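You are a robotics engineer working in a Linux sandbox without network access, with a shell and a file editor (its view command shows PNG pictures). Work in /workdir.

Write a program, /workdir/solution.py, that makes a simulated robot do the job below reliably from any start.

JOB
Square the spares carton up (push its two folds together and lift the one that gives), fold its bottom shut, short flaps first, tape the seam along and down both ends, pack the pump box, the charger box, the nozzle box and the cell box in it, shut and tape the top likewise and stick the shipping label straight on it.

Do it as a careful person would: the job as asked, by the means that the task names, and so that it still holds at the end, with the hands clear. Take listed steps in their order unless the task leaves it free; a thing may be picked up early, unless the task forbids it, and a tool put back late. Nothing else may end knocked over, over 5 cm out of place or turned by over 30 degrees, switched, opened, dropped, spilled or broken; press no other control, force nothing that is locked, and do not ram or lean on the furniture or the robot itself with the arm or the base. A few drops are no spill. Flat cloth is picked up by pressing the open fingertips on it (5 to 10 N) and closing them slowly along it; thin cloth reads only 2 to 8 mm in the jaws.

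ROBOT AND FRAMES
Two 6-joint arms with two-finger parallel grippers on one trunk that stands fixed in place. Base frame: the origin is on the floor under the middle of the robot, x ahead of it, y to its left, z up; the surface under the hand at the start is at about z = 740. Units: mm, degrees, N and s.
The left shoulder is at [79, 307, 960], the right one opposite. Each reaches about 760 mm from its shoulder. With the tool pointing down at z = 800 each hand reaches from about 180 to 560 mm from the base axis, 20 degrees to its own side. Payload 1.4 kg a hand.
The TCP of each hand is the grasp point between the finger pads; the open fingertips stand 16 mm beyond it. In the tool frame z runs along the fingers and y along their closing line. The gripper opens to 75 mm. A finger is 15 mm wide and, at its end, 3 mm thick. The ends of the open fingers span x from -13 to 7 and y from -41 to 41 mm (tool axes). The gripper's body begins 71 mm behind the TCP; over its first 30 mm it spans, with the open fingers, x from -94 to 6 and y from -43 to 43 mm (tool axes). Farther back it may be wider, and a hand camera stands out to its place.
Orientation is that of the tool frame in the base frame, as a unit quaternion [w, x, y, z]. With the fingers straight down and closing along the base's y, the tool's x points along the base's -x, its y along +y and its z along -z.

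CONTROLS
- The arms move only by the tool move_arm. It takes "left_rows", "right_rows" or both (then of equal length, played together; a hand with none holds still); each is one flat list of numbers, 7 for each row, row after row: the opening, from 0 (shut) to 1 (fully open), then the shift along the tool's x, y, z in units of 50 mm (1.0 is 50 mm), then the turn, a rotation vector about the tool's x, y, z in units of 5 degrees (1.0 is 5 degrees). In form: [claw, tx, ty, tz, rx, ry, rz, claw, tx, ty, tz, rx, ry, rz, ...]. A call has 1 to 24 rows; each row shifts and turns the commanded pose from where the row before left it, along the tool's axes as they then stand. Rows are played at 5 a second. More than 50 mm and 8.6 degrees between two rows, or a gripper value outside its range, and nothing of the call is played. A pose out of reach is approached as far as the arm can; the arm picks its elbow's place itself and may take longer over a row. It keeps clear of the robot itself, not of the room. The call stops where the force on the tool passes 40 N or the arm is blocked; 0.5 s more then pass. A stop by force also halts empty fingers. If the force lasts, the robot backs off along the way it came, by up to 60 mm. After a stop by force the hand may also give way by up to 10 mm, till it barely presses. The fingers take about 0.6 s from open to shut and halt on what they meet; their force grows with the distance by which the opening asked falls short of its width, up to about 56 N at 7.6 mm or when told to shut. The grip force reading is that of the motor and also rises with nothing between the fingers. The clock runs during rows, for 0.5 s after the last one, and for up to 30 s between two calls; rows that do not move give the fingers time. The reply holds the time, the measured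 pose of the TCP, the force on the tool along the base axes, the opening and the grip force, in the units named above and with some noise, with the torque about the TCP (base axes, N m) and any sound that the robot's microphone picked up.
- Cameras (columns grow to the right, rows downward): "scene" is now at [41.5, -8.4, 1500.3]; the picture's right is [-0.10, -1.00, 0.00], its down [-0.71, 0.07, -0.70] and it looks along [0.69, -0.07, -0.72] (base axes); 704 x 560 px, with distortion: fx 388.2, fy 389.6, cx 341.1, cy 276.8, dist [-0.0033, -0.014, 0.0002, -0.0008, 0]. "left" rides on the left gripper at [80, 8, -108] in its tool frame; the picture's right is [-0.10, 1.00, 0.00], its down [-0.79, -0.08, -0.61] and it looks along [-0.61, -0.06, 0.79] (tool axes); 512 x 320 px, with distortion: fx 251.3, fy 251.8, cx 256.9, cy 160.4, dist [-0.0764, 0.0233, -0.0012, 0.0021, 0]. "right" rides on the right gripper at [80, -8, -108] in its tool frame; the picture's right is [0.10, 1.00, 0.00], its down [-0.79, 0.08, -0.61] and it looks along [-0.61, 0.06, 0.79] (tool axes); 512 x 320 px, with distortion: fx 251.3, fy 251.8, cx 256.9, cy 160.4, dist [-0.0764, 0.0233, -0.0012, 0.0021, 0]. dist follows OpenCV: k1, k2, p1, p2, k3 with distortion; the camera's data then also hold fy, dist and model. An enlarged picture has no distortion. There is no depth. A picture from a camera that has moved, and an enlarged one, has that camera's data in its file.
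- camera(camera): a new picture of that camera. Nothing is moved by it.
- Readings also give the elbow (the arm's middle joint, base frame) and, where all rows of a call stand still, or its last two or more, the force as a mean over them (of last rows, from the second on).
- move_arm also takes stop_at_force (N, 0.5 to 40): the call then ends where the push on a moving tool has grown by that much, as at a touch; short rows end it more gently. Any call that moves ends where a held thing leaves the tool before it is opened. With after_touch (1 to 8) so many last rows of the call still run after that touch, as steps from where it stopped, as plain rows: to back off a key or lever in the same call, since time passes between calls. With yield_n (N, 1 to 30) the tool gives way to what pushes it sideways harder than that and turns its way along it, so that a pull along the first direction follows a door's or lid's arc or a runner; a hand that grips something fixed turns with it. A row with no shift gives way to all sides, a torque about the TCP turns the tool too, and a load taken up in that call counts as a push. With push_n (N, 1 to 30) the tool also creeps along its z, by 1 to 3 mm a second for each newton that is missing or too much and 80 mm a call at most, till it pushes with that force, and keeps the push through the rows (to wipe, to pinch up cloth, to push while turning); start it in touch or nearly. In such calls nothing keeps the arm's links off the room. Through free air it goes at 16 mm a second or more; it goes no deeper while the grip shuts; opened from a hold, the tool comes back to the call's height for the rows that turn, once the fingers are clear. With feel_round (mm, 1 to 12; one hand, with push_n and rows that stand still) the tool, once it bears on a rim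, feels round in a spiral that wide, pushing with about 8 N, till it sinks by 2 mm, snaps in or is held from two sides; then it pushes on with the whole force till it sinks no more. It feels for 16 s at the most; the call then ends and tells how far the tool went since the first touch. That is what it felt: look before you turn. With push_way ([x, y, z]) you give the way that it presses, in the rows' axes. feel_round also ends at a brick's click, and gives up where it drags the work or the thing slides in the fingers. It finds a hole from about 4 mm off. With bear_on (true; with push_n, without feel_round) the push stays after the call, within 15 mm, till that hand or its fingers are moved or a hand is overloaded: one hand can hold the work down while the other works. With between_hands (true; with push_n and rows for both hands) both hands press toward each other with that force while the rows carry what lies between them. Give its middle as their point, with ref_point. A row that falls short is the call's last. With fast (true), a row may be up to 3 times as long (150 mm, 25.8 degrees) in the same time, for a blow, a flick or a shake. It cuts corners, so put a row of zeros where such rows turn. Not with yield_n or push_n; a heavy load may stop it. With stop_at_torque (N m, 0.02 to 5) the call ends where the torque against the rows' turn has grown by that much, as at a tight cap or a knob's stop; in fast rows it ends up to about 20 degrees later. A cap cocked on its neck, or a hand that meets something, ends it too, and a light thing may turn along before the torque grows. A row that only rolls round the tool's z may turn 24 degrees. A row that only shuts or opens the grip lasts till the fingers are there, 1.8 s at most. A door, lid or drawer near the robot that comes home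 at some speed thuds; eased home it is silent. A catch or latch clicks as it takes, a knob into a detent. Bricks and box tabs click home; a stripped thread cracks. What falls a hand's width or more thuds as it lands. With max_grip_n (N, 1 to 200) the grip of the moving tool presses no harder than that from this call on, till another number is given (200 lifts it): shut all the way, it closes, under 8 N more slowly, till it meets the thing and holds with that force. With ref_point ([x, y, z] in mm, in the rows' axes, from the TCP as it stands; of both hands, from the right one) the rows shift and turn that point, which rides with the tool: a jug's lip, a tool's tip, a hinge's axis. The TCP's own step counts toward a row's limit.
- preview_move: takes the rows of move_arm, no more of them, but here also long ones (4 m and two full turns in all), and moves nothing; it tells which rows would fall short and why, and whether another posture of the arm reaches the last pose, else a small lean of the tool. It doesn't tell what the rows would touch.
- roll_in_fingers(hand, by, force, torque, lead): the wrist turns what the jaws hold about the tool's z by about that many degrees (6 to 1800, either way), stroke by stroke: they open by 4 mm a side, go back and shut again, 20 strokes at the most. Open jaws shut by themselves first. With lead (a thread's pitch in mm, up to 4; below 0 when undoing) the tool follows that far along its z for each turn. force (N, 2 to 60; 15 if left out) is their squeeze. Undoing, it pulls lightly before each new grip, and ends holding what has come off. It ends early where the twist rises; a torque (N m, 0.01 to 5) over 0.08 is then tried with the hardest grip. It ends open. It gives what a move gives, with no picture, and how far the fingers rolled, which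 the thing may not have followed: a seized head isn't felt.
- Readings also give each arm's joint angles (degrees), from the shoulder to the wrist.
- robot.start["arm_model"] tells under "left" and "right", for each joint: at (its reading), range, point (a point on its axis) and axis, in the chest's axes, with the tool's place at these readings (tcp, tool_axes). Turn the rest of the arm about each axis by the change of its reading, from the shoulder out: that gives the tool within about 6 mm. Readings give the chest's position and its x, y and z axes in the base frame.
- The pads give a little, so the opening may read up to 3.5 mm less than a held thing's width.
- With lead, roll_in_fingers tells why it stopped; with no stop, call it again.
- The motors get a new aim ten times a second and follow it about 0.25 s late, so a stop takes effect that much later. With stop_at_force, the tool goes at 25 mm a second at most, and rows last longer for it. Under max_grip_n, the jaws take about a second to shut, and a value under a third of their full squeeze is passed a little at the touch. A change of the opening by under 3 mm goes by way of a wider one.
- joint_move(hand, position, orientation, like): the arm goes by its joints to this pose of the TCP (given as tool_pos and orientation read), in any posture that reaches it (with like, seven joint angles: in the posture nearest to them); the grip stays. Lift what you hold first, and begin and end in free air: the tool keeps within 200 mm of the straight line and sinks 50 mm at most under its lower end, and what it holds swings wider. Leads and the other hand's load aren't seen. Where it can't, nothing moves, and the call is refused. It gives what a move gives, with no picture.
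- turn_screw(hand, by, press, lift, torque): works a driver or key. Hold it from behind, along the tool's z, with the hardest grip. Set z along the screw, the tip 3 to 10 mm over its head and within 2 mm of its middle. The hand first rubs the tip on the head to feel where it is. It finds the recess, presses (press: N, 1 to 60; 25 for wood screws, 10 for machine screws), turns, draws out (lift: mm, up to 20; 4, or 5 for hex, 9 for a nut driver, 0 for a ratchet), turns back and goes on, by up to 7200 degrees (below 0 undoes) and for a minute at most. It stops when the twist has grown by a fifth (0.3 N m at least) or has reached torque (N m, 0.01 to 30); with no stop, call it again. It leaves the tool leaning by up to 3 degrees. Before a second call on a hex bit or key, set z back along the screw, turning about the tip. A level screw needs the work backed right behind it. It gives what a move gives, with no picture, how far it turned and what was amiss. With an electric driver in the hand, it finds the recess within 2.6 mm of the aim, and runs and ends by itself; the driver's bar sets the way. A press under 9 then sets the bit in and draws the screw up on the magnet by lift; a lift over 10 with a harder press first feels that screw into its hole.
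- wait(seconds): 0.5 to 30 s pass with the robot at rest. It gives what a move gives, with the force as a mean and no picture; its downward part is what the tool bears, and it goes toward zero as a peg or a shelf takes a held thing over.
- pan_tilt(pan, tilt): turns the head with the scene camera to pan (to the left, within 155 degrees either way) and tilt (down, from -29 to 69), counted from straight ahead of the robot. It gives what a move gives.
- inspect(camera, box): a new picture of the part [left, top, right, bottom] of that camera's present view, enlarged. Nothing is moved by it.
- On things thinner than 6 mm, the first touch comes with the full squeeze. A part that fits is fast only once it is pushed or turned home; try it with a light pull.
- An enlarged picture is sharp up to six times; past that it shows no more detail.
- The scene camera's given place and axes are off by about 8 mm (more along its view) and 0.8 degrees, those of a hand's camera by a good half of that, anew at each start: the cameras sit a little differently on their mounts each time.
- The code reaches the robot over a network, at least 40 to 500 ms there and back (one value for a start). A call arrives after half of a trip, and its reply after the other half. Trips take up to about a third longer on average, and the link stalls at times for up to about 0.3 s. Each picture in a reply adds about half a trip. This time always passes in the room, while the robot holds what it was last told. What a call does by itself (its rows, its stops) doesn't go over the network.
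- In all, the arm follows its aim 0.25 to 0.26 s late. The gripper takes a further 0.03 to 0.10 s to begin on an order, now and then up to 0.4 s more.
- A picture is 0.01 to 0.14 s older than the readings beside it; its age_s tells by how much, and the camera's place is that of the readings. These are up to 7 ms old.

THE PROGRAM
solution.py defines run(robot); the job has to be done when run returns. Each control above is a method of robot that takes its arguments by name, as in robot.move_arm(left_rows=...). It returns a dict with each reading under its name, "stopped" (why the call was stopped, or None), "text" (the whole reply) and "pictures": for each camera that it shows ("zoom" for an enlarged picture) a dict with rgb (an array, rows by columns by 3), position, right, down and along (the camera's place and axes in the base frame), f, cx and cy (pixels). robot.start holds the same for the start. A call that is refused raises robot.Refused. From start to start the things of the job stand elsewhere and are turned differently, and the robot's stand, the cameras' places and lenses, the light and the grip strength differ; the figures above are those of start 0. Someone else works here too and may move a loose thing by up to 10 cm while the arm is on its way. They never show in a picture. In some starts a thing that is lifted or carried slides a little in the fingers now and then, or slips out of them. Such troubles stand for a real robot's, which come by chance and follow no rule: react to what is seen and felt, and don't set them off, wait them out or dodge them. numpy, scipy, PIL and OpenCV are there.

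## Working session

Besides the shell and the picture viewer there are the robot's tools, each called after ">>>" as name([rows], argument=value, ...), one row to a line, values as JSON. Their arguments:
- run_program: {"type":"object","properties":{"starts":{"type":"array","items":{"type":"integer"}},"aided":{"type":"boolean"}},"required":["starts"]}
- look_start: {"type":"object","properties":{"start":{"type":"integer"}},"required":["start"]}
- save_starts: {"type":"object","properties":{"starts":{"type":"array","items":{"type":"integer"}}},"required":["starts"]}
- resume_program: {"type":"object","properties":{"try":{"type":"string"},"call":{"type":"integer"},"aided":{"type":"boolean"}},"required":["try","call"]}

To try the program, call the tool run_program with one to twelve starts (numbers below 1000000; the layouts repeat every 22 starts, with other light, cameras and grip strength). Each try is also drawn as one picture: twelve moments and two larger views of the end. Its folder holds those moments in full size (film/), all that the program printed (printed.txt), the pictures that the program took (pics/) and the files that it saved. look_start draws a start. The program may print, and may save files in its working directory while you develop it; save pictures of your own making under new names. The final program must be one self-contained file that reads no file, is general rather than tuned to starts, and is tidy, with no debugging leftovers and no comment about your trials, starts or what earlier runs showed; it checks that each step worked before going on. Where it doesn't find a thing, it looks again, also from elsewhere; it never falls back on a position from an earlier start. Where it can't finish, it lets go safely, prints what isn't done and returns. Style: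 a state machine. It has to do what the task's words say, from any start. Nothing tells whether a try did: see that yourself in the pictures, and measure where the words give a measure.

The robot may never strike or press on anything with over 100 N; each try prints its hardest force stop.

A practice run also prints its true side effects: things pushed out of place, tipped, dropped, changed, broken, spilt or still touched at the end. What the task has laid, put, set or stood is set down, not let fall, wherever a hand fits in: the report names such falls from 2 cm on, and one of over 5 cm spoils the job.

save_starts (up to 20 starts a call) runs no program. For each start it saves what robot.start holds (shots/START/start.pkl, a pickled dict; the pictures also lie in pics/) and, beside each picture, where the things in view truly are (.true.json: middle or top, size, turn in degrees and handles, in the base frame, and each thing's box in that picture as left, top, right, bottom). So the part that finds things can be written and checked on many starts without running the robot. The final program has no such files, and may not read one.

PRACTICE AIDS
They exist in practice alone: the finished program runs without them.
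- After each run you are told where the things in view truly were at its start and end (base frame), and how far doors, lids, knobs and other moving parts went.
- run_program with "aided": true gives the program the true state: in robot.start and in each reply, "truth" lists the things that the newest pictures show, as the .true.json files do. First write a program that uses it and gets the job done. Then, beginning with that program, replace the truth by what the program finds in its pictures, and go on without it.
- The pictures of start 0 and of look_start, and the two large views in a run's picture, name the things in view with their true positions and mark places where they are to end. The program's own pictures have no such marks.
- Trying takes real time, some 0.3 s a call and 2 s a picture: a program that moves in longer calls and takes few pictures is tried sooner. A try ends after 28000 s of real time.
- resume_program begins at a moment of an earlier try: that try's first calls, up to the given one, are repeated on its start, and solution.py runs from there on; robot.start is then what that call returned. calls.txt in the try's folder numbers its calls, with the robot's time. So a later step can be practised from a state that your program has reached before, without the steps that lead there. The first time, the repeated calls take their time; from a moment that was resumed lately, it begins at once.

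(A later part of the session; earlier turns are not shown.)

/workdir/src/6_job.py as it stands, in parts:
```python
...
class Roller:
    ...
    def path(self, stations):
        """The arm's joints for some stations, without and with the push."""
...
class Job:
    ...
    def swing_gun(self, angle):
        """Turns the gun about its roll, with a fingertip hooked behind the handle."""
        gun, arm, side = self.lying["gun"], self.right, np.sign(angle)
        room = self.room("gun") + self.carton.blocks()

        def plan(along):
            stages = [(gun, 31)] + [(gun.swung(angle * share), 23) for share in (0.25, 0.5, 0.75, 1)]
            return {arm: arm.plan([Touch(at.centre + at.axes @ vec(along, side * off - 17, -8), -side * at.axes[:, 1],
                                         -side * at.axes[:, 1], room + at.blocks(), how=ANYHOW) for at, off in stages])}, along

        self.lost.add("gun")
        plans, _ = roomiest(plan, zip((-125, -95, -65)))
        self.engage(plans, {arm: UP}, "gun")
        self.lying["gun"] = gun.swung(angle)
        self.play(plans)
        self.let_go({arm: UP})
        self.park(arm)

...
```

```bash
cd /workdir; for s in 371 341 339 330; do echo "=== $s"; sed -n '/pop_open/,$p' runs/110_start$s/log.txt | cut -c1-200 | sed 's/\[[ 0-9.-]*\] y.*//' | grep -v "^$" | head -90; done
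```

```text
=== 371
== pop_open 421
red(-20 -0 2)   laid [ 510.4 -637. ] 22 push out by 45
  plan swing_gun r 0.01 (-18,45)-(-18,45)
    play 0 r[ 0.4 -0.4 -0.8] [425.0, -200.0, 742.0] y-90 t0 
    play 1 r[ 0.8 -0.8 -1.3] [425.0, -200.0, 742.0] y-90 t0 
    play 2 r[ 0.5 -0.6 -0.7] [425.0, -200.0, 742.0] y-90 t0 
    play 3 r[ 0.9 -0.8 -1.2] [425.0, -200.0, 742.0] y-90 t0 
    play 4 r[ 0.3 -0.2 -0.5] [425.0, -200.0, 742.0] y-90 t0 
red(-22 2 1) red(-22 2 1)   GUN [ 537.8 -668.8] 54 cost 99.0 carry 99.0 486
  angle -60
the gun is out of reach
  plan swing_gun r 4.27 (-63,48)-(16,38)
    play 0 r[ 0.1 -0.7 -4.1] [425.0, -200.0, 742.0] y-90 t0 
    play 1 r[-1.9  1.8 -2.8] [425.0, -200.0, 742.0] y-90 t0 
    play 2 r[-0.5  0.9 -3.4] [425.0, -200.0, 742.0] y-90 t0 
    play 3 r[ 0.1 -0.3  0.6] [425.0, -200.0, 742.0] y-90 t0 
    play 4 r[-0.8 -0.   0.7] [425.0, -200.0, 742.0] y-90 t0 
  missing ['gun']
red(-22 2 2) red(-22 2 2)   GUN [ 532.8 -667.8] 53 cost 99.0 carry 99.0 515
  angle -60
the gun is out of reach
  plan swing_gun r 3.99 (-66,48)-(20,42)
    play 0 r[-0.2 -0.4 -3.8] [425.0, -200.0, 742.0] y-90 t0 
    play 1 r[-0.9  1.7 -3.2] [425.0, -200.0, 742.0] y-90 t0 
    play 2 r[-0.4  1.7 -6.5] [425.0, -200.0, 742.0] y-90 t0 
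  !! stop 532.2 stopped in row 1 (right hand): the force on the tool passed its limit at 40 [0.4, 0.7, 1.0] [0.2, -0.6, 0.6]
    play 3 r[-0.3  0.6  0. ] [425.0, -200.0, 742.0] y-90 t0 
    play 4 r[-0.1  0.   0.3] [425.0, -200.0, 742.0] y-90 t0 
  missing ['gun']
red(-20 1 2) red(-20 1 2)   GUN [ 529.4 -675.2] 26 cost 99.0 carry 99.0 546
  angle -30
the gun is out of reach
  plan swing_gun r 0.58 (-7,39)-(9,38)
    play 0 r[ 0.2  0.7 -0.4] [425.0, -200.0, 742.0] y-90 t0 
    play 1 r[ 0.   0.5 -0.4] [425.0, -200.0, 742.0] y-90 t0 
    play 2 r[ 0.3  0.2 -0.1] [425.0, -200.0, 742.0] y-90 t0 
    play 3 r[-0.3  0.4  0.4] [425.0, -200.0, 742.0] y-90 t0 
    play 4 r[-0.3  0.5  0.5] [425.0, -200.0, 742.0] y-90 t0 
red(-20 -1 2) red(-20 -1 2)   GUN [ 520.4 -656.3] -0 cost 99.0 carry 0.0 571
red(-19 2 1)   GUN [ 482.8 -626.4] 31 cost 0.0 carry 0.0 600
red[551 -664 6]   laid [ 551.2 -663.6] 6 push out by 40
  plan swing_gun r 0.01 (-32,48)-(-32,48)
    play 0 r[ 0.2 -0.5 -0.6] [425.0, -200.0, 742.0] y-90 t0 
    play 1 r[ 0.8 -1.3 -1.5] [425.0, -200.0, 742.0] y-90 t0 
    play 2 r[ 1.1 -1.6 -1.8] [425.0, -200.0, 742.0] y-90 t0 
    play 3 r[ 0.8 -1.4 -1.4] [425.0, -200.0, 742.0] y-90 t0 
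    play 4 r[ 0.8 -1.  -1.1] [425.0, -200.0, 742.0] y-90 t0 
  !! stop 655.9 stopped in row 16 (right hand): the arm was blocked; the commanded pose is  [0.0, 0.4, 0.2] [0.7, -0.3, 0.5]
red[567 -697 35] red[566 -697 35]   GUN [ 566.5 -697.4] 35 cost 99.0 carry 99.0 657
  angle -60
the gun is out of reach
  plan swing_gun r 3.41 (-33,48)-(11,52)
  !! stop 667.8 stopped in row 2 (right hand): the force on the tool passed its limit at 40 [0.2, -0.2, 0.5] [-11.1, 14.9, 0.3]
  !! stop 671.4 stopped in row 4 (right hand): the force on the tool passed its limit at 40 [-0.1, -0.9, 0.8] [-1.2, 0.6, -1.9]
  TROUBLE stopped in row 4 (right hand): the force on the tool passed its limit at 40 N (the readings are from after the stop); the commanded pose is now the measured one
  missing ['gun']
red[558 -691 54] red[558 -692 54]   GUN [ 557.8 -691.6] 54 cost 99.0 carry 99.0 680
  angle -60
the gun is out of reach
  plan swing_gun r 9.40 (-17,16)-(4,33)
  TROUBLE no room for the hands
red[558 -691 54] red[558 -692 54]   GUN [ 557.9 -691.6] 54 cost 99.0 carry 99.0 680
  angle -60
the gun is out of reach
  plan swing_gun r 9.30 (-17,16)-(4,33)
  TROUBLE no room for the hands
red[558 -691 54] red[558 -691 54]   GUN [ 557.9 -691.2] 54 cost 99.0 carry 99.0 680
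  angle -60
the gun is out of reach
  plan swing_gun r 9.34 (-17,16)-(4,33)
  TROUBLE no room for the hands
red[558 -692 54] red[558 -692 54]   GUN [ 557.8 -691.6] 54 cost 99.0 carry 99.0 680
  angle -60
the gun is out of reach
  plan swing_gun r 9.25 (-17,16)-(4,33)
    play 0 r[ 0.4  0.2 -2.3] [425.0, -200.0, 742.0] y-90 t0 
    play 1 r[-1.5  1.2 -2.4] [425.0, -200.0, 742.0] y-90 t0 
    play 2 r[-0.4  0.  -0.4] [425.0, -200.0, 742.0] y-90 t0 
    play 3 r[-0.5  0.2  0.4] [425.0, -200.0, 742.0] y-90 t0 
    play 4 r[0.2 0.3 0.1] [425.0, -200.0, 742.0] y-90 t0 
  !! stop 728.6 stopped in row 11 (right hand): the arm was blocked; the commanded pose is  [0.7, -0.2, -0.6] [0.4, 1.2, -2.0]
red(-20 -1 1) red(-20 -1 1)   laid [ 517.8 -694.7] 7 push out by 45
  plan swing_gun r 0.01 (-22,45)-(-22,45)
    play 0 r[-0.  -0.2 -0. ] [425.0, -200.0, 742.0] y-90 t0 
    play 1 r[-0.1 -0.1 -0.2] [425.0, -200.0, 742.0] y-90 t0 
    play 2 r[ 0.3 -0.5 -0.6] [425.0, -200.0, 742.0] y-90 t0 
    play 3 r[ 0.8 -1.1 -1.3] [425.0, -200.0, 742.0] y-90 t0 
    play 4 r[ 0.9 -1.  -1. ] [425.0, -200.0, 742.0] y-90 t0 
red(-21 1 2) red(-21 1 2)   GUN [ 536.  -728.6] 42 cost 99.0 carry 99.0 770
  angle -60
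=== 341
== pop_open 385
red[597 -521 21]   laid [ 596.9 -520.8] 21 push out by 45
  plan swing_gun r 0.02 (-20,39)-(-20,39)
    play 0 r[ 0.3 -0.4 -0.3] [446.0, -67.0, 742.0] y-93 t0 
    play 1 r[ 1.3 -1.  -1.4] [446.0, -67.0, 742.0] y-93 t0 
    play 2 r[ 1.5 -1.  -1.5] [446.0, -67.0, 742.0] y-93 t0 
    play 3 r[ 2.  -1.7 -2.2] [446.0, -67.0, 742.0] y-93 t0 
    play 4 r[ 1.2 -0.9 -1.4] [446.0, -67.0, 742.0] y-93 t0 
red[623 -552 53] red[624 -552 53]   GUN [ 623.6 -551.5] 53 cost 99.0 carry 99.0 454
  angle -60
the gun is out of reach
  plan swing_gun r 2.99 (4,32)-(26,52)
    play 0 r[-0.1  1.  -2.1] [446.0, -67.0, 742.0] y-93 t0 
    play 1 r[-1.3  0.2  0.6] [446.0, -67.0, 742.0] y-93 t0 
    play 2 r[-0.3 -0.1  0.3] [446.0, -67.0, 742.0] y-93 t0 
    play 3 r[-0.3  0.3  0.4] [446.0, -67.0, 742.0] y-93 t0 
    play 4 r[0.3 0.2 0.2] [446.0, -67.0, 742.0] y-93 t0 
red[614 -528 355] red[614 -528 -5]   GUN [ 613.9 -527.8] -5 cost 99.0 carry 0.0 484
red[568 -508 41]   GUN [ 567.9 -507.9] 41 cost 0.1 carry 0.1 518
red[639 -548 6]   laid [ 639.1 -548.4] 6 push out by 40
  plan swing_gun r 0.01 (-32,49)-(-32,49)
    play 0 r[-0.9  0.5  0.8] [446.0, -67.0, 742.0] y-93 t0 
    play 1 r[ 0.4 -1.  -0.7] [446.0, -67.0, 742.0] y-93 t0 
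    play 2 r[ 0.4 -0.9 -0.8] [446.0, -67.0, 742.0] y-93 t0 
    play 3 r[ 0.3 -0.6 -0.3] [446.0, -67.0, 742.0] y-93 t0 
    play 4 r[ 0.4 -0.5 -0.5] [446.0, -67.0, 742.0] y-93 t0 
red[651 -582 35] red[651 -582 35]   GUN [ 651.3 -582.1] 35 cost 99.0 carry 99.0 580
  angle -60
the gun is out of reach
  plan swing_gun r 0.81 (2,24)-(17,46)
    play 0 r[ 1.8  0.3 -0.4] [446.0, -67.0, 742.0] y-93 t0 
    play 1 r[ 0.4  0.1 -0.1] [446.0, -67.0, 742.0] y-93 t0 
    play 2 r[0.1 0.1 0.2] [446.0, -67.0, 742.0] y-93 t0 
    play 3 r[ 1.2  0.2 -0.2] [446.0, -67.0, 742.0] y-93 t0 
    play 4 r[0.7 0.1 0.1] [446.0, -67.0, 742.0] y-93 t0 
red[640 -538 345] red[640 -538 345]   GUN [ 640.  -537.9] 345 cost 99.0 carry 0.0 610
red[567 -508 41]   GUN [ 566.9 -508.1] 41 cost 0.1 carry 0.1 645
red[575 -581 7]   laid [ 575.5 -580.6] 7 push out by 45
  plan swing_gun r 0.01 (-23,48)-(-23,48)
    play 0 r[ 0.8 -1.1 -1.3] [446.0, -67.0, 742.0] y-93 t0 
    play 1 r[ 1.4 -1.7 -2.1] [446.0, -67.0, 742.0] y-93 t0 
    play 2 r[ 0.7 -0.7 -0.7] [446.0, -67.0, 742.0] y-93 t0 
    play 3 r[ 0.4 -0.3 -0.8] [446.0, -67.0, 742.0] y-93 t0 
    play 4 r[ 0.3  0.2 -0.6] [446.0, -67.0, 742.0] y-93 t0 
  TROUBLE the tape gun is not to be seen
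  TROUBLE the tape gun is not to be seen
  TROUBLE the tape gun is not to be seen
  TROUBLE the tape gun is not to be seen
  TROUBLE the tape gun is not to be seen
HALT
=== 339
== pop_open 382
red[594 -566 20]   laid [ 593.9 -566.5] 20 push out by 45
  plan swing_gun r 0.02 (-24,39)-(-24,39)
    play 0 r[ 1.2 -1.1 -1.4] [499.0, -205.0, 746.0] y-95 t2 
    play 1 r[ 2.4 -2.1 -2.8] [499.0, -205.0, 746.0] y-95 t2 
    play 2 r[ 1.2 -1.2 -1.4] [499.0, -205.0, 742.0] y-95 t0 
    play 3 r[ 1.3 -1.  -1.1] [499.0, -205.0, 742.0] y-95 t0 
    play 4 r[ 1.  -0.7 -0.9] [499.0, -205.0, 742.0] y-95 t0 
red[621 -597 53] red[621 -597 53]   GUN [ 621. -597.] 53 cost 99.0 carry 99.0 445
  angle -60
the gun is out of reach
  plan swing_gun r 6.38 (-4,16)-(23,38)
  TROUBLE no room for the hands
red[621 -597 53] red[621 -597 53]   GUN [ 621.1 -597.1] 53 cost 99.0 carry 99.0 445
  angle -60
the gun is out of reach
  plan swing_gun r 6.40 (-4,16)-(23,38)
  TROUBLE no room for the hands
red[621 -597 53] red[621 -597 53]   GUN [ 621.  -596.9] 53 cost 99.0 carry 99.0 445
  angle -60
the gun is out of reach
  plan swing_gun r 6.39 (-4,16)-(23,38)
  TROUBLE no room for the hands
red[621 -597 53] red[621 -597 53]   GUN [ 621. -597.] 53 cost 99.0 carry 99.0 445
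  angle -60
the gun is out of reach
  plan swing_gun r 6.39 (-4,16)-(23,38)
    play 0 r[ 0.3  0.7 -2.6] [499.0, -205.0, 742.0] y-95 t0 
    play 1 r[-2.4  0.6 -2.3] [499.0, -205.0, 742.0] y-95 t0 
    play 2 r[-1.7  0.1  0.2] [499.0, -205.0, 742.0] y-95 t0 
    play 3 r[-0.6  0.2  0.2] [499.0, -205.0, 742.0] y-95 t0 
    play 4 r[-0.2  0.3  0.1] [499.0, -205.0, 742.0] y-95 t0 
red[625 -585 351] red[626 -585 351]   GUN [ 625.6 -585.1] 351 cost 99.0 carry 0.0 480
red[641 -594 5]   laid [ 640.8 -594.2] 5 push out by 40
  plan swing_gun r 0.01 (-36,49)-(-36,49)
    play 0 r[-0.8  0.7  0.9] [499.0, -205.0, 742.0] y-95 t0 
    play 1 r[ 0.1 -0.4 -0.3] [499.0, -205.0, 742.0] y-95 t0 
    play 2 r[ 0.  -0.5 -0.1] [499.0, -205.0, 742.0] y-95 t0 
    play 3 r[ 0.3 -0.6 -0.6] [499.0, -205.0, 742.0] y-95 t0 
    play 4 r[ 0.9 -0.9 -1. ] [499.0, -205.0, 742.0] y-95 t0 
red[654 -627 32] red[653 -627 32]   GUN [ 653.5 -627.1] 32 cost 99.0 carry 99.0 567
  angle -45
the gun is out of reach
  plan swing_gun r 1.86 (-4,16)-(6,39)
    play 0 r[ 1.4  0.9 -2.7] [499.0, -205.0, 742.0] y-95 t0 
    play 1 r[-1.4  0.6 -0. ] [499.0, -205.0, 742.0] y-95 t0 
    play 2 r[-0.9  0.3  0.3] [499.0, -205.0, 742.0] y-95 t0 
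    play 3 r[-0.5  0.2  0.4] [499.0, -205.0, 742.0] y-95 t0 
    play 4 r[-0.   0.2  0.3] [499.0, -205.0, 742.0] y-95 t0 
red[657 -608 350] red[657 -608 350]   GUN [ 657.4 -608.2] 350 cost 99.0 carry 0.2 595
red[564 -557 28]   GUN [ 564.4 -556.8] 28 cost 0.3 carry 0.0 627
red[567 -627 6]   laid [ 566.6 -626.9] 6 push out by 45
  plan swing_gun r 0.02 (-29,39)-(-29,39)
    play 0 r[ 1.2 -1.5 -2. ] [499.0, -205.0, 742.0] y-95 t0 
    play 1 r[ 0.5 -0.8 -1.1] [499.0, -205.0, 742.0] y-95 t0 
    play 2 r[ 1.4 -1.3 -1.9] [499.0, -205.0, 742.0] y-95 t0 
    play 3 r[ 0.5 -0.9 -0.7] [499.0, -205.0, 742.0] y-95 t0 
    play 4 r[ 0.1 -0.4 -0.3] [499.0, -205.0, 742.0] y-95 t0 
red[585 -663 38] red[586 -663 38]   GUN [ 585.6 -663. ] 38 cost 99.0 carry 99.0 680
  angle -60
the gun is out of reach
  plan swing_gun r 2.79 (-17,36)-(6,46)
    play 0 r[ 0.2  0.7 -1.6] [499.0, -205.0, 742.0] y-95 t0 
    play 1 r[-0.5  0.5 -0.5] [499.0, -205.0, 742.0] y-95 t0 
    play 2 r[-0.3  0.4  0.2] [499.0, -205.0, 742.0] y-95 t0 
    play 3 r[-0.4  0.   0.3] [499.0, -205.0, 742.0] y-95 t0 
    play 4 r[0.2 0.  0. ] [499.0, -205.0, 742.0] y-95 t0 
red[580 -635 341] red[580 -635 341]   GUN [ 580.2 -634.7] 341 cost 99.0 carry 0.0 708
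red[563 -555 28]   GUN [ 563.  -555.4] 28 cost 0.3 carry 0.0 738
HALT
=== 330
== pop_open 278
  !! stop 299.8 stopped in row 6 (right hand): the held thing left the tool; the commanded  [0.9, -0.2, -0.8] [0.2, -0.3, 0.9]
  TROUBLE what a hand held has slipped from it
red(1 6 2) red(1 6 2)   GUN [ 501.2 -663.3] 20 cost 3.0 carry 0.2 306
red(2 5 2)   GUN [ 431.4 -646.8] 31 cost 0.0 carry 0.1 335
red[499 -684 6]   laid [ 499.4 -684. ] 6 push out by 40
  plan swing_gun r 0.02 (-38,39)-(-38,39)
    play 0 r[ 1.9 -2.6 -2.9] [475.0, -250.0, 742.0] y-90 t0 
    play 1 r[ 2.  -2.8 -2.9] [475.0, -250.0, 742.0] y-90 t0 
    play 2 r[ 2.2 -2.9 -3. ] [475.0, -250.0, 742.0] y-90 t0 
    play 3 r[ 1.5 -2.4 -2.4] [475.0, -250.0, 742.0] y-90 t0 
    play 4 r[ 1.8 -2.4 -2.8] [475.0, -250.0, 742.0] y-90 t0 
red[513 -716 34] red[513 -716 35]   GUN [ 513.2 -715.9] 35 cost 99.0 carry 99.0 385
  angle -60
the gun is out of reach
  plan swing_gun r 3.21 (-37,48)-(8,52)
    play 0 r[ 0.5  0.4 -1.6] [475.0, -250.0, 742.0] y-90 t0 
    play 1 r[-0.5  0.6 -0.5] [475.0, -250.0, 742.0] y-90 t0 
    play 2 r[-0.1  0.1  0.2] [475.0, -250.0, 742.0] y-90 t0 
    play 3 r[ 0.1  0.7 -0.4] [475.0, -250.0, 742.0] y-90 t0 
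    play 4 r[-0.   0.3  0.1] [475.0, -250.0, 742.0] y-90 t0 
red[505 -683 338] red[505 -683 338]   GUN [ 504.5 -683.4] 338 cost 99.0 carry 0.0 411
red(2 5 2)   GUN [ 433.2 -643.4] 32 cost 0.0 carry 0.1 439
red(3 3 3)   laid [ 437.5 -716.7] 7 push out by 45
  plan swing_gun r 0.01 (-27,45)-(-27,45)
    play 0 r[ 1.7 -1.9 -2.9] [475.0, -250.0, 742.0] y-90 t0 
    play 1 r[ 1.9 -2.5 -3.3] [475.0, -250.0, 742.0] y-90 t0 
    play 2 r[ 1.2 -1.6 -2.2] [475.0, -250.0, 742.0] y-90 t0 
    play 3 r[ 1.4 -1.5 -2.3] [475.0, -250.0, 742.0] y-90 t0 
    play 4 r[ 1.4 -1.8 -2.2] [475.0, -250.0, 742.0] y-90 t0 
red(2 6 3) red(2 6 3)   GUN [ 454.5 -751.7] 39 cost 99.0 carry 99.0 488
  angle -60
the gun is out of reach
  plan swing_gun r 4.70 (-58,49)-(3,52)
    play 0 r[-0.6  0.8 -1.3] [475.0, -250.0, 742.0] y-90 t0 
    play 1 r[-0.8  1.3 -1.4] [475.0, -250.0, 742.0] y-90 t0 
    play 2 r[-0.1  0.6 -1.8] [475.0, -250.0, 742.0] y-90 t0 
    play 3 r[ 0.   0.5 -0.2] [475.0, -250.0, 742.0] y-90 t0 
    play 4 r[ 0.1  0.5 -0.1] [475.0, -250.0, 742.0] y-90 t0 
red(2 1 2) red(2 1 2)   GUN [ 436.1 -717.8] 343 cost 99.0 carry 0.0 515
red(2 5 2)   GUN [ 431.2 -645.1] 31 cost 0.0 carry 0.1 542
HALT
```

```bash
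cd /workdir; sed -n '/pop_open/,$p' runs/110_start371/log.txt | cut -c1-220 | sed 's/\[[ 0-9.-]*\] y.*//' | grep -v "^$" | tail -n +88; head -30 runs/110_start371/log.txt | cut -c1-330; echo; head -20 runs/105_start371/log.txt | cut -c1-330; cat src/4_body.py
```

```text
    play 4 r[ 0.9 -1.  -1. ] [425.0, -200.0, 742.0] y-90 t0 
red(-21 1 2) red(-21 1 2)   GUN [ 536.  -728.6] 42 cost 99.0 carry 99.0 770
  angle -60
the gun is out of reach
  plan swing_gun r 7.27 (-20,16)-(-3,46)
    play 0 r[ 0.6  0.7 -1.9] [425.0, -200.0, 742.0] y-90 t0 
    play 1 r[-0.6 -0.1  0.4] [425.0, -200.0, 742.0] y-90 t0 
    play 2 r[-0.2 -0.4  0.3] [425.0, -200.0, 742.0] y-90 t0 
    play 3 r[-0.1 -0.2  0.4] [425.0, -200.0, 742.0] y-90 t0 
    play 4 r[-0.3 -0.1  0.2] [425.0, -200.0, 742.0] y-90 t0 
  missing ['gun']
  TROUBLE the tape gun is not to be seen
  missing ['gun']
  TROUBLE the tape gun is not to be seen
  missing ['gun']
  TROUBLE the tape gun is not to be seen
  missing ['gun']
  TROUBLE the tape gun is not to be seen
HALT
== start 0
  !! stop 7.6 stopped in row 17 (right hand): the arm was blocked; the commanded pose is  [-0.3, 1.2, 0.9] [0.3, 0.0, -0.5]
== survey 9
  table [ 581.7 -282.8    0. ] [ 237.7 -742.8  581.7  177.2] shi(-12 -1 -0)   see tube [ 415.9 -199.6] yaw 0.3 ang 0.0 err [-9  0  0 -2] red(-8 6 2) pum(-10 -0 -0) cha(-12 -1 -0) noz(-10 -0 1) cel(-10 -0 -0)
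== calibrate_in_air 12
++0.8++0.9+1.1+++0.5++++++++++1.0+0.8++3.7+++1.1+2.2+12.9+2.2+ cal 24 [-0.3  1.7 -9.7 -0.   0.2  0.3]
== survey 183
  table [ 576.4 -284.7   -0.4] [ 228.4 -748.7  576.4  179.3] shi(-14 -2 -1)   see tube [ 410.  -200.9] yaw -0.5 ang 0.4 err [-15  -1   0  -2]
red(-16 1 1) pum(-14 2 -1) cha(-15 -2 -1) noz(-14 -0 1) cel(-14 0 -1)
== calibrate_on_table 183
TTTTTT  !! stop 285.9 stopped in row 13 (right hand): the force on the tool passed its limit at 4 [-1.1, 3.1, 0.8] [4.8, 0.0, -1.2]
  !! stop 289.3 stopped in row 3 (right hand): the force on the tool passed its limit at 40 [0.4, -0.1, 0.3] [12.1, -2.1, 4.3]
calibrate_on_table: stopped in row 3 (right hand): the force on the tool passed its limit at 40 N (the readings are from after the stop); the commanded pose is now the measured one
== calibrate_on_table 299
TTTTTT0.9TT cal 35 [-1.6  1.7 -9.1 -0.2  0.4  0.2] [-5.7  0.8 -1.8] [-0.1 -0.3] [ 0.3  0.4  0.2  1.4 -0.  -2.2] [23.1 -3.2 -2.6] [-0.1  0.1] [-0.5  0.8  0.6  9.5 -1.6 -1.8]
== survey 421
  table [ 573.  -286.9   -0.1] [ 227.  -748.9  573.   177.1] shi(-18 -3 -1)   see tube [ 407.4 -201.5] yaw -0.3 ang 0.4 err [-18  -2   0  -2]
red(-19 0 1) pum(-16 1 -1) cha(-18 -3 -1) noz(-17 -1 0) cel(-17 -1 -1)
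== pop_open 421
red(-20 -0 2)   laid [ 510.4 -637. ] 22 push out by 45
  plan swing_gun r 0.01 (-18,45)-(-18,45)
    play 0 r[ 0.4 -0.4 -0.8] [425.0, -200.0, 742.0] y-90 t0 
    play 1 r[ 0.8 -0.8 -1.3] [425.0, -200.0, 742.0] y-90 t0 
    play 2 r[ 0.5 -0.6 -0.7] [425.0, -200.0, 742.0] y-90 t0 
    play 3 r[ 0.9 -0.8 -1.2] [425.0, -200.0, 742.0] y-90 t0 
    play 4 r[ 0.3 -0.2 -0.5] [425.0, -200.0, 742.0] y-90 t0 
red(-22 2 1) red(-22 2 1)   GUN [ 537.8 -668.8] 54 cost 99.0 carry 99.0 486
  angle -60
the gun is out of reach
  plan swing_gun r 4.27 (-63,48)-(16,38)

== start 0   !! stop 7.7 stopped in row 17 (right hand): the arm was blocked; the commanded pose is  [-0.2, 0.7, 0.4] [0.2, -0.1, -0.5]
== survey 9   table [ 581.7 -283.2    0.2] [ 237.7 -743.2  581.7  176.8] shi(-13 -1 -0)   see tube [ 415.8 -199.4] yaw 0.2 ang 0.0 err [-9  1  0 -2] red(-8 6 2) pum(-9 -0 -0) cha(-12 -1 0) noz(-10 -0 1) cel(-10 -0 -0)
== calibrate_in_air 12 +0.5++++0.9++0.5+0.5+++++++0.8+++1.8+0.6++5.4++++2.4+12.4+2.0+ cal 24 [ -0.1   1.1 -12.5   0.    0.2   0.3]
== survey 183   table [ 577.6 -286.2   -0.4] [ 229.6 -750.2  577.6  179.8] shi(-12 -2 -0)   see tube [ 410.1 -200.8] yaw -0.7 ang 0.9 err [-15  -1  -1  -1]
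red(-16 -1 1) pum(-13 3 -1) cha(-14 -1 -1) noz(-13 0 0) cel(-14 1 -1)
== calibrate_on_table 183 TT0.7TTTT-TT cal 31 [ -1.6   1.6 -10.4  -0.1   0.4   0.3] [-5.5  1.2 -1.6] [ 0.1 -0. ] [ 0.3  0.1  0.1  1.6 -0.1 -1.9] [22.9 -3.8 -2.6] [-0.2  0.1] [-0.5  0.6  0.7  9.1 -1.6 -2. ]
== survey 327   table [ 573.7 -286.3   -0.4] [ 225.7 -750.3  573.7  177.7] shi(-17 -3 -1)   see tube [ 407.5 -201.4] yaw -0.4 ang 0.4 err [-17  -1   0  -2]
red(-19 -0 1) pum(-16 1 -1) cha(-18 -2 -1) noz(-17 -1 1) cel(-17 -0 -1)
== square 327   see tube [ 407.2 -201.6] yaw -0.4 ang 0.4 err [-18  -2   0  -2]
== pop_open 327   plan pop -34 l 0.20 (-39,53)-(-39,53) r 1.93 (47,38)-(47,38)
  !! stop 400.7 stopped in row 17 (right hand): the arm was blocked; the commanded pose is  [0.5, -0.2, -0.5] [-0.2, 0.8, -1.2]
== square 402   missing ['nozzle']
pum(-16 1 -1) cel(-17 -0 -1)
cha(-18 -2 -1) noz(-16 -1 0)   see tube [ 413.8 -186.3] yaw -2.9 ang 20.7 err [-18   1  -1   1]
== raise_walls 402   plan raise_walls l 0.81 (-78,45)-(-71,27) r 0.02 (87,88)-(-92,66)
== square 465   see tube [ 411.8 -210.7] yaw -2.6 ang 57.6 err [-19  -2  -1   2]
== overbend 465   plan overbend l 0.90 (-60,39)-(-58,29) r 0.06 (64,26)-(72,46)
  !! stop 489.9 stopped in row 3 (right hand): the held thing left the tool; the commanded  [0.6, -0.1, -0.7] [4.9, -7.8, -0.9]
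  !! stop 491.0 stopped in row 2 (right hand): the held thing left the tool; the commanded  [0.5, -0.2, 0.6] [-1.2, 0.2, 0.8]
== square 542   see tube [ 410.4 -225.6] yaw -3.6 ang 92.8 err [-18   0  -1  -1]
# ---------------------------------------------------------------------------------------------- moving

class Body:
    """Sends joint paths to the robot and keeps its readings."""

    def __init__(self, robot):
        self.robot = robot
        self.left, self.right = self.arms = Arm("left"), Arm("right")
        self.sounds = ""
        self.take(robot.start)
        for arm in self.arms:
            arm.told = arm.read

    def other(self, arm):
        return self.right if arm is self.left else self.left

    def span(self):
        """How far the two hands' fingertips are apart."""
        return np.linalg.norm(self.left.tip() - self.right.tip())

    def take(self, reply):
        for arm in self.arms:
            if arm.name + "_joint angles" in reply:
                arm.read = np.delete(np.array(reply[arm.name + "_joint angles"], float), 2)
                arm.width = reply[arm.name + "_grip_width"]
        self.sounds += str(reply.get("heard") or "")
        return reply

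    def wait(self, seconds):
        self.take(self.robot.wait(seconds=seconds))

    def reset(self, arm, aim=None):
        """Tells the arm outright to stand where it is, or at aim nearby, so that the commanded pose is known again."""
        for _ in range(3):
            q = np.clip(arm.bearing(arm.read) if aim is None else aim, JOINT_LOW + 1, JOINT_HIGH - 1)
            place, axes = Arm(arm.name).pose(q)
            x, y, z, w = Rotation.from_matrix(axes).as_quat().tolist()
            try:
                reply = self.take(self.robot.joint_move(hand=arm.name, position=place.tolist(), orientation=[w, x, y, z],
                                                        like=np.insert(q, 2, 0).tolist()))
            except self.robot.Refused:
                return
            arm.told, arm.unsure = arm.bearing(arm.read) if reply["stopped"] else q, bool(reply["stopped"])
            if not arm.unsure:
                return

    @staticmethod
    def rows(arm, joints, opening):
        """move_arm's rows that take the arm's commanded pose through these joint angles."""
        places, axes = Arm(arm.name).pose(np.vstack([arm.told, joints]))
        shifts = np.einsum("ni,nij->nj", np.diff(places, axis=0), axes[:-1]) / 50
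        swings = rotation_vector(np.swapaxes(axes[:-1], 1, 2) @ axes[1:]) / 5
        return np.column_stack([np.full(len(shifts), opening / FULL_OPENING), shifts, swings])

    @staticmethod
    def spread(starts, paths, pace):
        """Cuts paths of equally many legs into rows of about pace mm."""
        rows = {arm: [] for arm in paths}
        for k in range(len(next(iter(paths.values())))):
            legs = {arm: (path[k - 1] if k else starts[arm], path[k]) for arm, path in paths.items()}
            count = 1
            for arm, (a, b) in legs.items():
                places, axes = arm.pose(np.linspace(a, b, 9))
                shift = np.linalg.norm(np.diff(places, axis=0), axis=1).max()
                swing = np.linalg.norm(rotation_vector(np.swapaxes(axes[:-1], 1, 2) @ axes[1:]), axis=1).max()
                count = max(count, math.ceil(8 * max(shift / pace, swing / min(8.0, pace / 3))))
            for arm, (a, b) in legs.items():
                rows[arm].extend(np.linspace(a, b, count + 1)[1:])
        return {arm: np.array(joints) for arm, joints in rows.items()}

    def move(self, paths, pace=15.0, settle=2, jolts=1, **options):
        """Plays joint paths, one for each arm named, together; then stands still for settle rows.

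        It goes on after as many stops as jolts says. Rows in which a pinch slides or the arm falls a little short
        are tried a few times and then left out.
        """
        paths = {arm: np.clip(np.reshape(path, (-1, 6)), JOINT_LOW + 0.3, JOINT_HIGH - 0.3)
                 for arm, path in paths.items()}
        left_over = self.spread({arm: arm.told for arm in paths}, paths, pace)
        left_over = {arm: np.vstack([joints] + [joints[-1]] * settle) for arm, joints in left_over.items()}
        tries = 0
        while len(next(iter(left_over.values()))):
            rows = {arm.name + "_rows": self.rows(arm, joints[:24], arm.opening).ravel().tolist()
                    for arm, joints in left_over.items()}
            reply = self.take(self.robot.move_arm(**rows, **options))
            arrived = self.keep_track({arm: joints[:24][-1] for arm, joints in left_over.items()}, reply)
            if any(arm.width < arm.load.width - 6 for arm in self.arms):
                raise Trouble("what a hand held has slipped from it")
            if arrived:
                left_over = {arm: joints[24:] for arm, joints in left_over.items()}
                continue
            stopped, tries = reply["stopped"] or "", tries + 1
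            jolts -= bool(stopped) and "left the tool" not in stopped
            if jolts < 0 or max(map(float, re.findall(r"short by ([\d.]+) mm", reply["text"])), default=0) > 12:
                raise Trouble(stopped or "a pose was out of reach")
            row = max(map(int, re.findall(r"in row (\d+)", stopped)), default=23)
            rest = {arm: joints[min(row, len(joints) - 1) if tries < 4 else 24:] for arm, joints in left_over.items()}
            left_over = self.spread({arm: arm.told for arm in paths}, rest, pace + 1)

    def keep_track(self, aims, reply):
        """Finds out what the arms are told after a call; tells whether they have got to their aims.

        A stop sets the commanded poses of both arms to where they were just then.
        """
        stopped = reply["stopped"] or ""
        if "left the tool" in stopped:
            for arm in self.arms:
                arm.told, arm.unsure = arm.read, True
            return False
        # A wrist whose zero is far off counts as blocked although it has arrived.
        arrived = "blocked" in stopped and all(np.abs(arm.read - aim).max() < WRIST_GIVE + 1 for arm, aim in aims.items())
        for arm in self.arms:
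            if stopped and arm not in aims:
                self.reset(arm, arm.told)
        for arm, aim in aims.items():
            arm.told = arm.bearing(arm.read) if stopped else aim
            if stopped or "out of reach" in reply["text"]:
                self.reset(arm, aim if arrived else None)
        return arrived or not stopped and "out of reach" not in reply["text"]

    def grip(self, arm, opening, force=200):
        """Opens or shuts one hand where it stands."""
        arm.opening = opening
        self.move({arm: arm.told}, settle=6 if force < 200 else 4, max_grip_n=force)

    def trim(self, arm, q, rounds=2):
        """Goes to q in free air and takes out the sag of the joints; tells how far off it had to aim."""
        self.move({arm: arm.bearing(q)})
        for _ in range(rounds):
            miss = arm.pose(q)[0] - arm.pose()[0]
            if np.linalg.norm(miss) < 1.5:
                break
            self.move({arm: arm.shifted(arm.told, miss.clip(-12, 12))})
        return arm.pose(arm.told)[0] - arm.pose(arm.bearing(q))[0]
```

View /workdir/runs/110_start371/film.png

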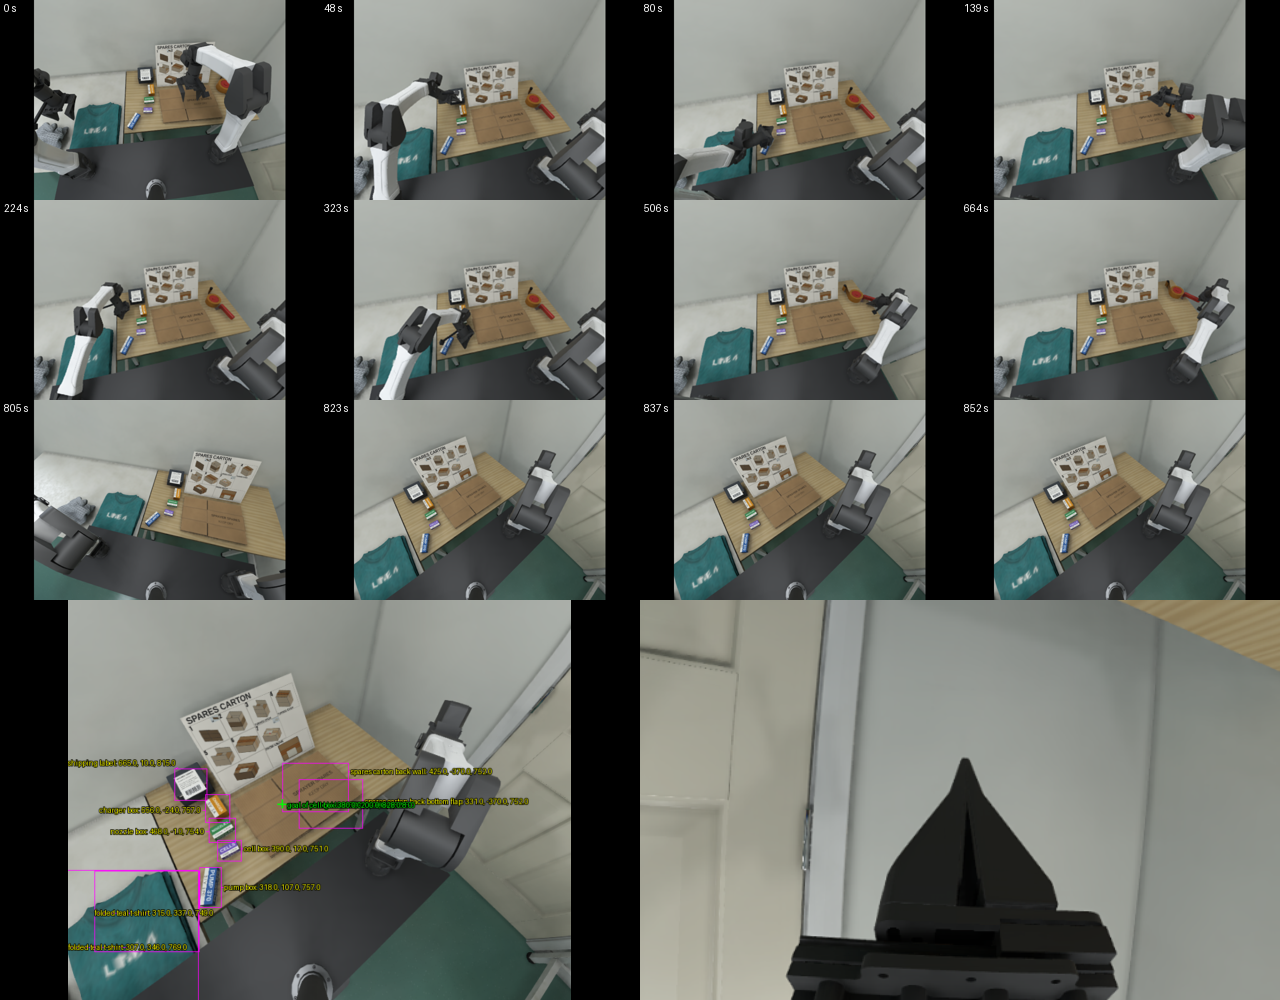

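```bash
cd /workdir; export OMP_NUM_THREADS=1 OPENBLAS_NUM_THREADS=1; python - <<'EOF'
import sys;sys.path.insert(0,'dev');from ed import Ed
e=Ed('src/6_job.py')
e.rep('zip((-125, -95, -65))','zip((-132, -100, -68))')
EOF
python dev/build.py final; diff dev/solution_109.py solution.py; python -m pyflakes solution.py 2>&1 | head; awk 'length>130' solution.py | wc -l; rm -rf dev/src_bak12; cp -r src dev/src_bak12; cp solution.py dev/solution_111.py
```

```text
540a541,547
>     def swung(self, angle):
>         """The gun turned about its roll."""
>         return Gun(*(self.centre + (self.axes - yawed(self.yaw + angle)) @ ROLL)[:2], self.yaw + angle)
> 
>     def balls(self):
>         return placed(GUN_BALLS, self.centre, self.axes)
> 
1501c1508
<             balls = placed(GUN_BALLS, thing.centre, thing.axes) if name == "gun" else box_balls(thing)
---
>             balls = thing.balls() if name == "gun" else box_balls(thing)
2429a2437,2438
>         outward = (roll - self.right.base) * (1, 1, 0)
>         roll = roll - unit(outward) * max(0, np.linalg.norm(outward) - 730)  # no farther out than the hand gets
2432,2433c2441
<             balls = placed(GUN_BALLS, gun.centre, gun.axes)
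<             gap = min(gaps_to_blocks(balls, room).min(), gaps_to_balls(balls, avoid).min())
---
>             gap = min(gaps_to_blocks(gun.balls(), room).min(), gaps_to_balls(gun.balls(), avoid).min())
2437a2446,2448
>     def carrying_costs(self, gun, goal):
>         return [self.gun_cost(gun, grip) + self.gun_cost(goal, grip) for grip in CARRYING_GRIPS]
> 
2439c2450
<         """Lifts the gun a little and lays it elsewhere."""
---
>         """Lifts the gun a little and lays it elsewhere; where it can't be taken, it is only swung round."""
2441c2452
<             costs = [self.gun_cost(self.lying["gun"], grip) + self.gun_cost(goal, grip) for grip in CARRYING_GRIPS]
---
>             costs = self.carrying_costs(self.lying["gun"], goal)
2443,2444c2454,2456
<                 self.lost.add("gun")
<                 raise Trouble("the gun is out of reach")
---
>                 print("the gun is out of reach")
>                 self.swing_gun(self.swing_angle(goal))
>                 return
2448a2461,2490
>     def swing_angle(self, goal):
>         """How far to swing the gun, so that its handle points at the robot and it can be carried to goal."""
>         gun, room = self.lying["gun"], self.room("gun")[1:] + self.carton.blocks()
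>         outward = heading(gun.centre - self.right.base)
> 
>         def cost(angle):
>             gap = min(gaps_to_blocks(gun.swung(angle * share).balls(), room).min() for share in (0.5, 1))
>             return (min(*self.carrying_costs(gun.swung(angle * 0.6), goal), 2 * ROOMY) + math.exp(min(-gap / 6, 3))
>                     + abs(wrap(gun.yaw + angle - outward)) / 200 + abs(angle) / 100)
> 
>         return min((-60, -45, -30, 30, 45, 60), key=cost)
> 
>     def swing_gun(self, angle):
>         """Turns the gun about its roll, with a fingertip hooked behind the handle."""
>         gun, arm, side = self.lying["gun"], self.right, np.sign(angle)
>         room = self.room("gun") + self.carton.blocks()
> 
>         def plan(along):
>             stages = [(gun, 31)] + [(gun.swung(angle * share), 23) for share in (0.25, 0.5, 0.75, 1)]
>             return {arm: arm.plan([Touch(at.centre + at.axes @ vec(along, side * off - 17, -8), -side * at.axes[:, 1],
>                                          -side * at.axes[:, 1], room + at.blocks(), how=ANYHOW) for at, off in stages])}, along
> 
>         self.lost.add("gun")
>         plans, _ = roomiest(plan, zip((-132, -100, -68)))
>         self.engage(plans, {arm: UP}, "gun")
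>         self.lying["gun"] = gun.swung(angle)
>         self.play(plans)
>         self.let_go({arm: UP})
>         self.park(arm)
> 
2515a2558,2560
>             return self.fetch_label
>         if self.visits["put_gun_back"] > 8:
>             print("the gun is not back in its place")
python3.13: No module named pyflakes
0
```

>>> run_program(starts=[1009,1012,1013,1014,1015,1016,1017,1018,1019,1020,1021,1022])

```text
start 1009: the program ran to its end; ended at 1235 s after 1072 calls; force stops 1, the hardest at 40 N; side effects: sp gun on the floor; picture: runs/111_start1009/film.png
truly, at the start (base frame, mm): spares carton middle [425.0, -200.0, 742.0], turned -90.0 degrees; pump box middle [318.0, 107.0, 757.0], turned 148.0 degrees; spares carton inside top [380.0, -200.0, 828.0], turned -90.0 degrees; charger box middle [556.0, -24.0, 757.0], turned -179.0 degrees; nozzle box middle [468.0, -1.0, 754.0], turned -90.0 degrees; cell box middle [390.0, 12.0, 751.0], turned -95.0 degrees; shipping label middle [665.0, 10.0, 815.0], turned -90.0 degrees; spares carton front bottom flap middle [331.0, -200.0, 742.0], turned to 0.0 degrees (shut 90.0, open 0.0); spares carton left bottom flap middle [335.0, -165.0, 749.0], turned to 0.0 degrees (shut 90.0, open 0.0); spares carton back bottom flap middle [331.0, -370.0, 752.0], turned to 0.0 degrees (shut 90.0, open 0.0); spares carton left wall middle [425.0, -165.0, 749.0], turned to 2.0 degrees (shut 90.0, open 0.0); spares carton back wall middle [425.0, -370.0, 752.0], turned to 178.0 degrees (shut 90.0, open 0.0); folded teal t-shirt middle [307.0, 346.0, 769.0], turned -89.0 degrees; folded teal t-shirt middle [315.0, 337.0, 749.0], turned -91.0 degrees; spares carton left top flap middle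 [515.0, -165.0, 749.0], turned to 0.0 degrees (shut 90.0, open 0.0); spares carton front top flap middle [519.0, -200.0, 742.0], turned to 0.0 degrees (shut 90.0, open 0.0)
truly, at the end (base frame, mm): spares carton middle [348.0, -235.0, 876.0], turned -58.0 degrees; pump box middle [318.0, 107.0, 757.0], turned 148.0 degrees; charger box middle [556.0, -24.0, 757.0], turned -179.0 degrees; nozzle box middle [553.0, 103.0, 754.0], turned 0.0 degrees; cell box middle [390.0, 12.0, 751.0], turned -95.0 degrees; shipping label middle [665.0, 10.0, 815.0], turned -90.0 degrees; folded teal t-shirt middle [307.0, 346.0, 769.0], turned -89.0 degrees; folded teal t-shirt middle [315.0, 337.0, 749.0], turned -91.0 degrees; spares carton front bottom flap middle [370.0, -221.0, 961.0], turned to 38.2 degrees (shut 90.0, open 0.0)
truly, parts that move: spares carton front bottom flap turns from 90 (shut) to 0 (open) degrees: 0 at the start, 0 to 67.9 on the way, 38.2 at the end; spares carton left bottom flap turns from 90 (shut) to 0 (open) degrees: 0 at the start, 0 to 157.3 on the way, 93.4 at the end; spares carton back bottom flap turns from 90 (shut) to 0 (open) degrees: 0 at the start, 0 to 77.9 on the way, 40.5 at the end; spares carton left wall turns from 90 (shut) to 0 (open) degrees: 2 at the start, 2 to 135 on the way, 88.9 at the end; spares carton back wall turns from 90 (shut) to 0 (open) degrees: 178 at the start, 45 to 178 on the way, 91.1 at the end; spares carton left top flap turns from 90 (shut) to 0 (open) degrees: 0 at the start, 0 to 0 on the way, -0 at the end; spares carton front top flap turns from 90 (shut) to 0 (open) degrees: 0 at the start, -7.5 to 2.8 on the way, -0.5 at the end; spares carton back top flap turns from 90 (shut) to 0 (open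) degrees: 0 at the start, -0.9 to 10.7 on the way, 2 at the end
raise_walls: the nozzle is in the way
tape: what a hand held has slipped from it
put_gun_down: the tape gun is not to be seen
put_gun_down: the tape gun is not to be seen
put_gun_down: the tape gun is not to be seen
put_gun_down: the tape gun is not to be seen
put_gun_down: the tape gun is not to be seen
put_gun_down: the tape gun is not to be seen
put_gun_down: the tape gun is not to be seen
put_gun_down: the tape gun is not to be seen
put_gun_down: the tape gun is not to be seen
put_gun_down: the tape gun is not to be seen
put_gun_down: the tape gun is not to be seen
put_gun_down: the tape gun is not to be seen
put_gun_down: the tape gun is not to be seen
put_gun_down: the tape gun is not to be seen
put_gun_down: the tape gun is not to be seen
put_gun_down: the tape gun is not to be seen
put_gun_down: the tape gun is not to be seen
put_gun_down: the tape gun is not to be seen
put_gun_down: the tape gun is not to be seen
put_gun_down: the tape gun is not to be seen
put_gun_down: the tape gun is not to be seen
put_gun_down: the tape gun is not to be seen
put_gun_down: the tape gun is not to be seen
put_gun_down: the tape gun is not to be seen
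put_gun_down: the tape gun is not to be seen
Not done: tape the bottom; pack the boxes; fold the top shut; tape the top; stick the label on

start 1012: the program ran to its end; ended at 2526 s after 1222 calls; force stops 0; side effects: none; picture: runs/111_start1012/film.png
truly, at the start (base frame, mm): spares carton middle [475.0, -250.0, 742.0], turned -90.0 degrees; pump box middle [453.0, 39.0, 757.0], turned 179.0 degrees; spares carton inside top [430.0, -250.0, 828.0], turned -90.0 degrees; charger box middle [632.0, 42.0, 757.0], turned -110.0 degrees; nozzle box middle [601.0, -76.0, 754.0], turned -162.0 degrees; cell box middle [438.0, -69.0, 751.0], turned 41.0 degrees; shipping label middle [715.0, -40.0, 815.0], turned -90.0 degrees; folded teal t-shirt middle [357.0, 296.0, 769.0], turned -89.0 degrees; folded teal t-shirt middle [365.0, 287.0, 749.0], turned -91.0 degrees; spares carton left bottom flap middle [385.0, -215.0, 749.0], turned to 0.0 degrees (shut 90.0, open 0.0); spares carton front bottom flap middle [381.0, -250.0, 742.0], turned to 0.0 degrees (shut 90.0, open 0.0); spares carton left wall middle [475.0, -215.0, 749.0], turned to 2.0 degrees (shut 90.0, open 0.0); spares carton back bottom flap middle [381.0, -420.0, 752.0], turned to 0.0 degrees (shut 90.0, open 0.0); spares carton left top flap middle [565.0, -215.0, 749.0], turned to 0.0 degrees (shut 90.0, open 0.0); spares carton front top flap middle [569.0, -250.0, 742.0], turned to 0.0 degrees (shut 90.0, open 0.0); spares carton back wall middle [475.0, -420.0, 752.0], turned to 178.0 degrees (shut 90.0, open 0.0)
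truly, at the end (base frame, mm): spares carton middle [520.0, -222.0, 792.0], turned -60.0 degrees; pump box middle [501.0, -231.0, 764.0], turned 120.0 degrees; charger box middle [397.0, -296.0, 764.0], turned -60.0 degrees; nozzle box middle [449.0, -264.0, 757.0], turned -60.0 degrees; cell box middle [449.0, -262.0, 782.0], turned 121.0 degrees; shipping label middle [480.0, -253.0, 845.0], turned -151.0 degrees; folded teal t-shirt middle [357.0, 296.0, 769.0], turned -89.0 degrees
truly, parts that move: spares carton left bottom flap turns from 90 (shut) to 0 (open) degrees: 0 at the start, 0 to 153.8 on the way, 89.7 at the end; spares carton front bottom flap turns from 90 (shut) to 0 (open) degrees: 0 at the start, -2.7 to 90.4 on the way, 90 at the end; spares carton left wall turns from 90 (shut) to 0 (open) degrees: 2 at the start, 2 to 135 on the way, 90 at the end; spares carton back bottom flap turns from 90 (shut) to 0 (open) degrees: 0 at the start, -2.1 to 90.3 on the way, 90 at the end; spares carton left top flap turns from 90 (shut) to 0 (open) degrees: 0 at the start, 0 to 154.7 on the way, 92.5 at the end; spares carton front top flap turns from 90 (shut) to 0 (open) degrees: 0 at the start, 0 to 90.4 on the way, 90.3 at the end; spares carton back wall turns from 90 (shut) to 0 (open) degrees: 178 at the start, 45 to 178 on the way, 90 at the end; spares carton back top flap turns from 90 (shut) to 0 (open) degrees: 0 at the start, -1.3 to 90.4 on the way, 89.9 at the end
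calibrate_on_table: the cell is no longer where it was
stand: the pump is in the way
The job is done.

start 1013: the program ran to its end; ended at 2064 s after 1042 calls; force stops 0; side effects: none; picture: runs/111_start1013/film.png
truly, at the start (base frame, mm): spares carton middle [366.0, -72.0, 742.0], turned -78.0 degrees; pump box middle [389.0, 134.0, 757.0], turned 94.0 degrees; spares carton inside top [322.0, -82.0, 828.0], turned -78.0 degrees; charger box middle [487.0, 114.0, 757.0], turned -169.0 degrees; nozzle box middle [482.0, 202.0, 754.0], turned 139.0 degrees; cell box middle [303.0, 222.0, 751.0], turned 156.0 degrees; shipping label middle [683.0, 115.0, 815.0], turned -83.0 degrees; spares carton left bottom flap middle [271.0, -57.0, 749.0], turned to 0.0 degrees (shut 90.0, open 0.0); spares carton front bottom flap middle [274.0, -92.0, 742.0], turned to 0.0 degrees (shut 90.0, open 0.0); spares carton left wall middle [358.0, -38.0, 749.0], turned to 2.0 degrees (shut 90.0, open 0.0); spares carton left top flap middle [446.0, -19.0, 749.0], turned to 0.0 degrees (shut 90.0, open 0.0); spares carton front top flap middle [458.0, -53.0, 742.0], turned to 0.0 degrees (shut 90.0, open 0.0); spares carton back bottom flap middle [310.0, -258.0, 752.0], turned to 0.0 degrees (shut 90.0, open 0.0); spares carton back wall middle [402.0, -238.0, 752.0], turned to 178.0 degrees (shut 90.0, open 0.0); spares carton back top flap middle [494.0, -219.0, 752.0], turned to 0.0 degrees (shut 90.0, open 0.0); folded teal t-shirt middle [307.0, 446.0, 769.0], turned -89.0 degrees
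truly, at the end (base frame, mm): spares carton middle [449.0, -98.0, 792.0], turned -55.0 degrees; pump box middle [431.0, -110.0, 764.0], turned 125.0 degrees; spares carton inside top [378.0, -147.0, 748.0], turned -55.0 degrees; charger box middle [330.0, -180.0, 764.0], turned 125.0 degrees; nozzle box middle [382.0, -145.0, 757.0], turned -55.0 degrees; cell box middle [383.0, -147.0, 782.0], turned 126.0 degrees; shipping label middle [412.0, -127.0, 845.0], turned -145.0 degrees; folded teal t-shirt middle [307.0, 446.0, 769.0], turned -89.0 degrees; folded teal t-shirt middle [315.0, 437.0, 749.0], turned -91.0 degrees
truly, parts that move: spares carton left bottom flap turns from 90 (shut) to 0 (open) degrees: 0 at the start, 0 to 157.9 on the way, 89.7 at the end; spares carton front bottom flap turns from 90 (shut) to 0 (open) degrees: 0 at the start, 0 to 90.5 on the way, 90 at the end; spares carton left wall turns from 90 (shut) to 0 (open) degrees: 2 at the start, 2 to 135 on the way, 89.6 at the end; spares carton left top flap turns from 90 (shut) to 0 (open) degrees: 0 at the start, 0 to 149.5 on the way, 90 at the end; spares carton front top flap turns from 90 (shut) to 0 (open) degrees: 0 at the start, -0.2 to 90.3 on the way, 90.2 at the end; spares carton back bottom flap turns from 90 (shut) to 0 (open) degrees: 0 at the start, 0 to 90.5 on the way, 90 at the end; spares carton back wall turns from 90 (shut) to 0 (open) degrees: 178 at the start, 45 to 178 on the way, 90.4 at the end; spares carton back top flap turns from 90 (shut) to 0 (open) degrees: 0 at the start, -0.7 to 90.3 on the way, 89.9 at the end
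pack: what a hand held has slipped from it
The job is done.

start 1014: the program ran to its end; ended at 2265 s after 1078 calls; force stops 0; side effects: none; picture: runs/111_start1014/film.png
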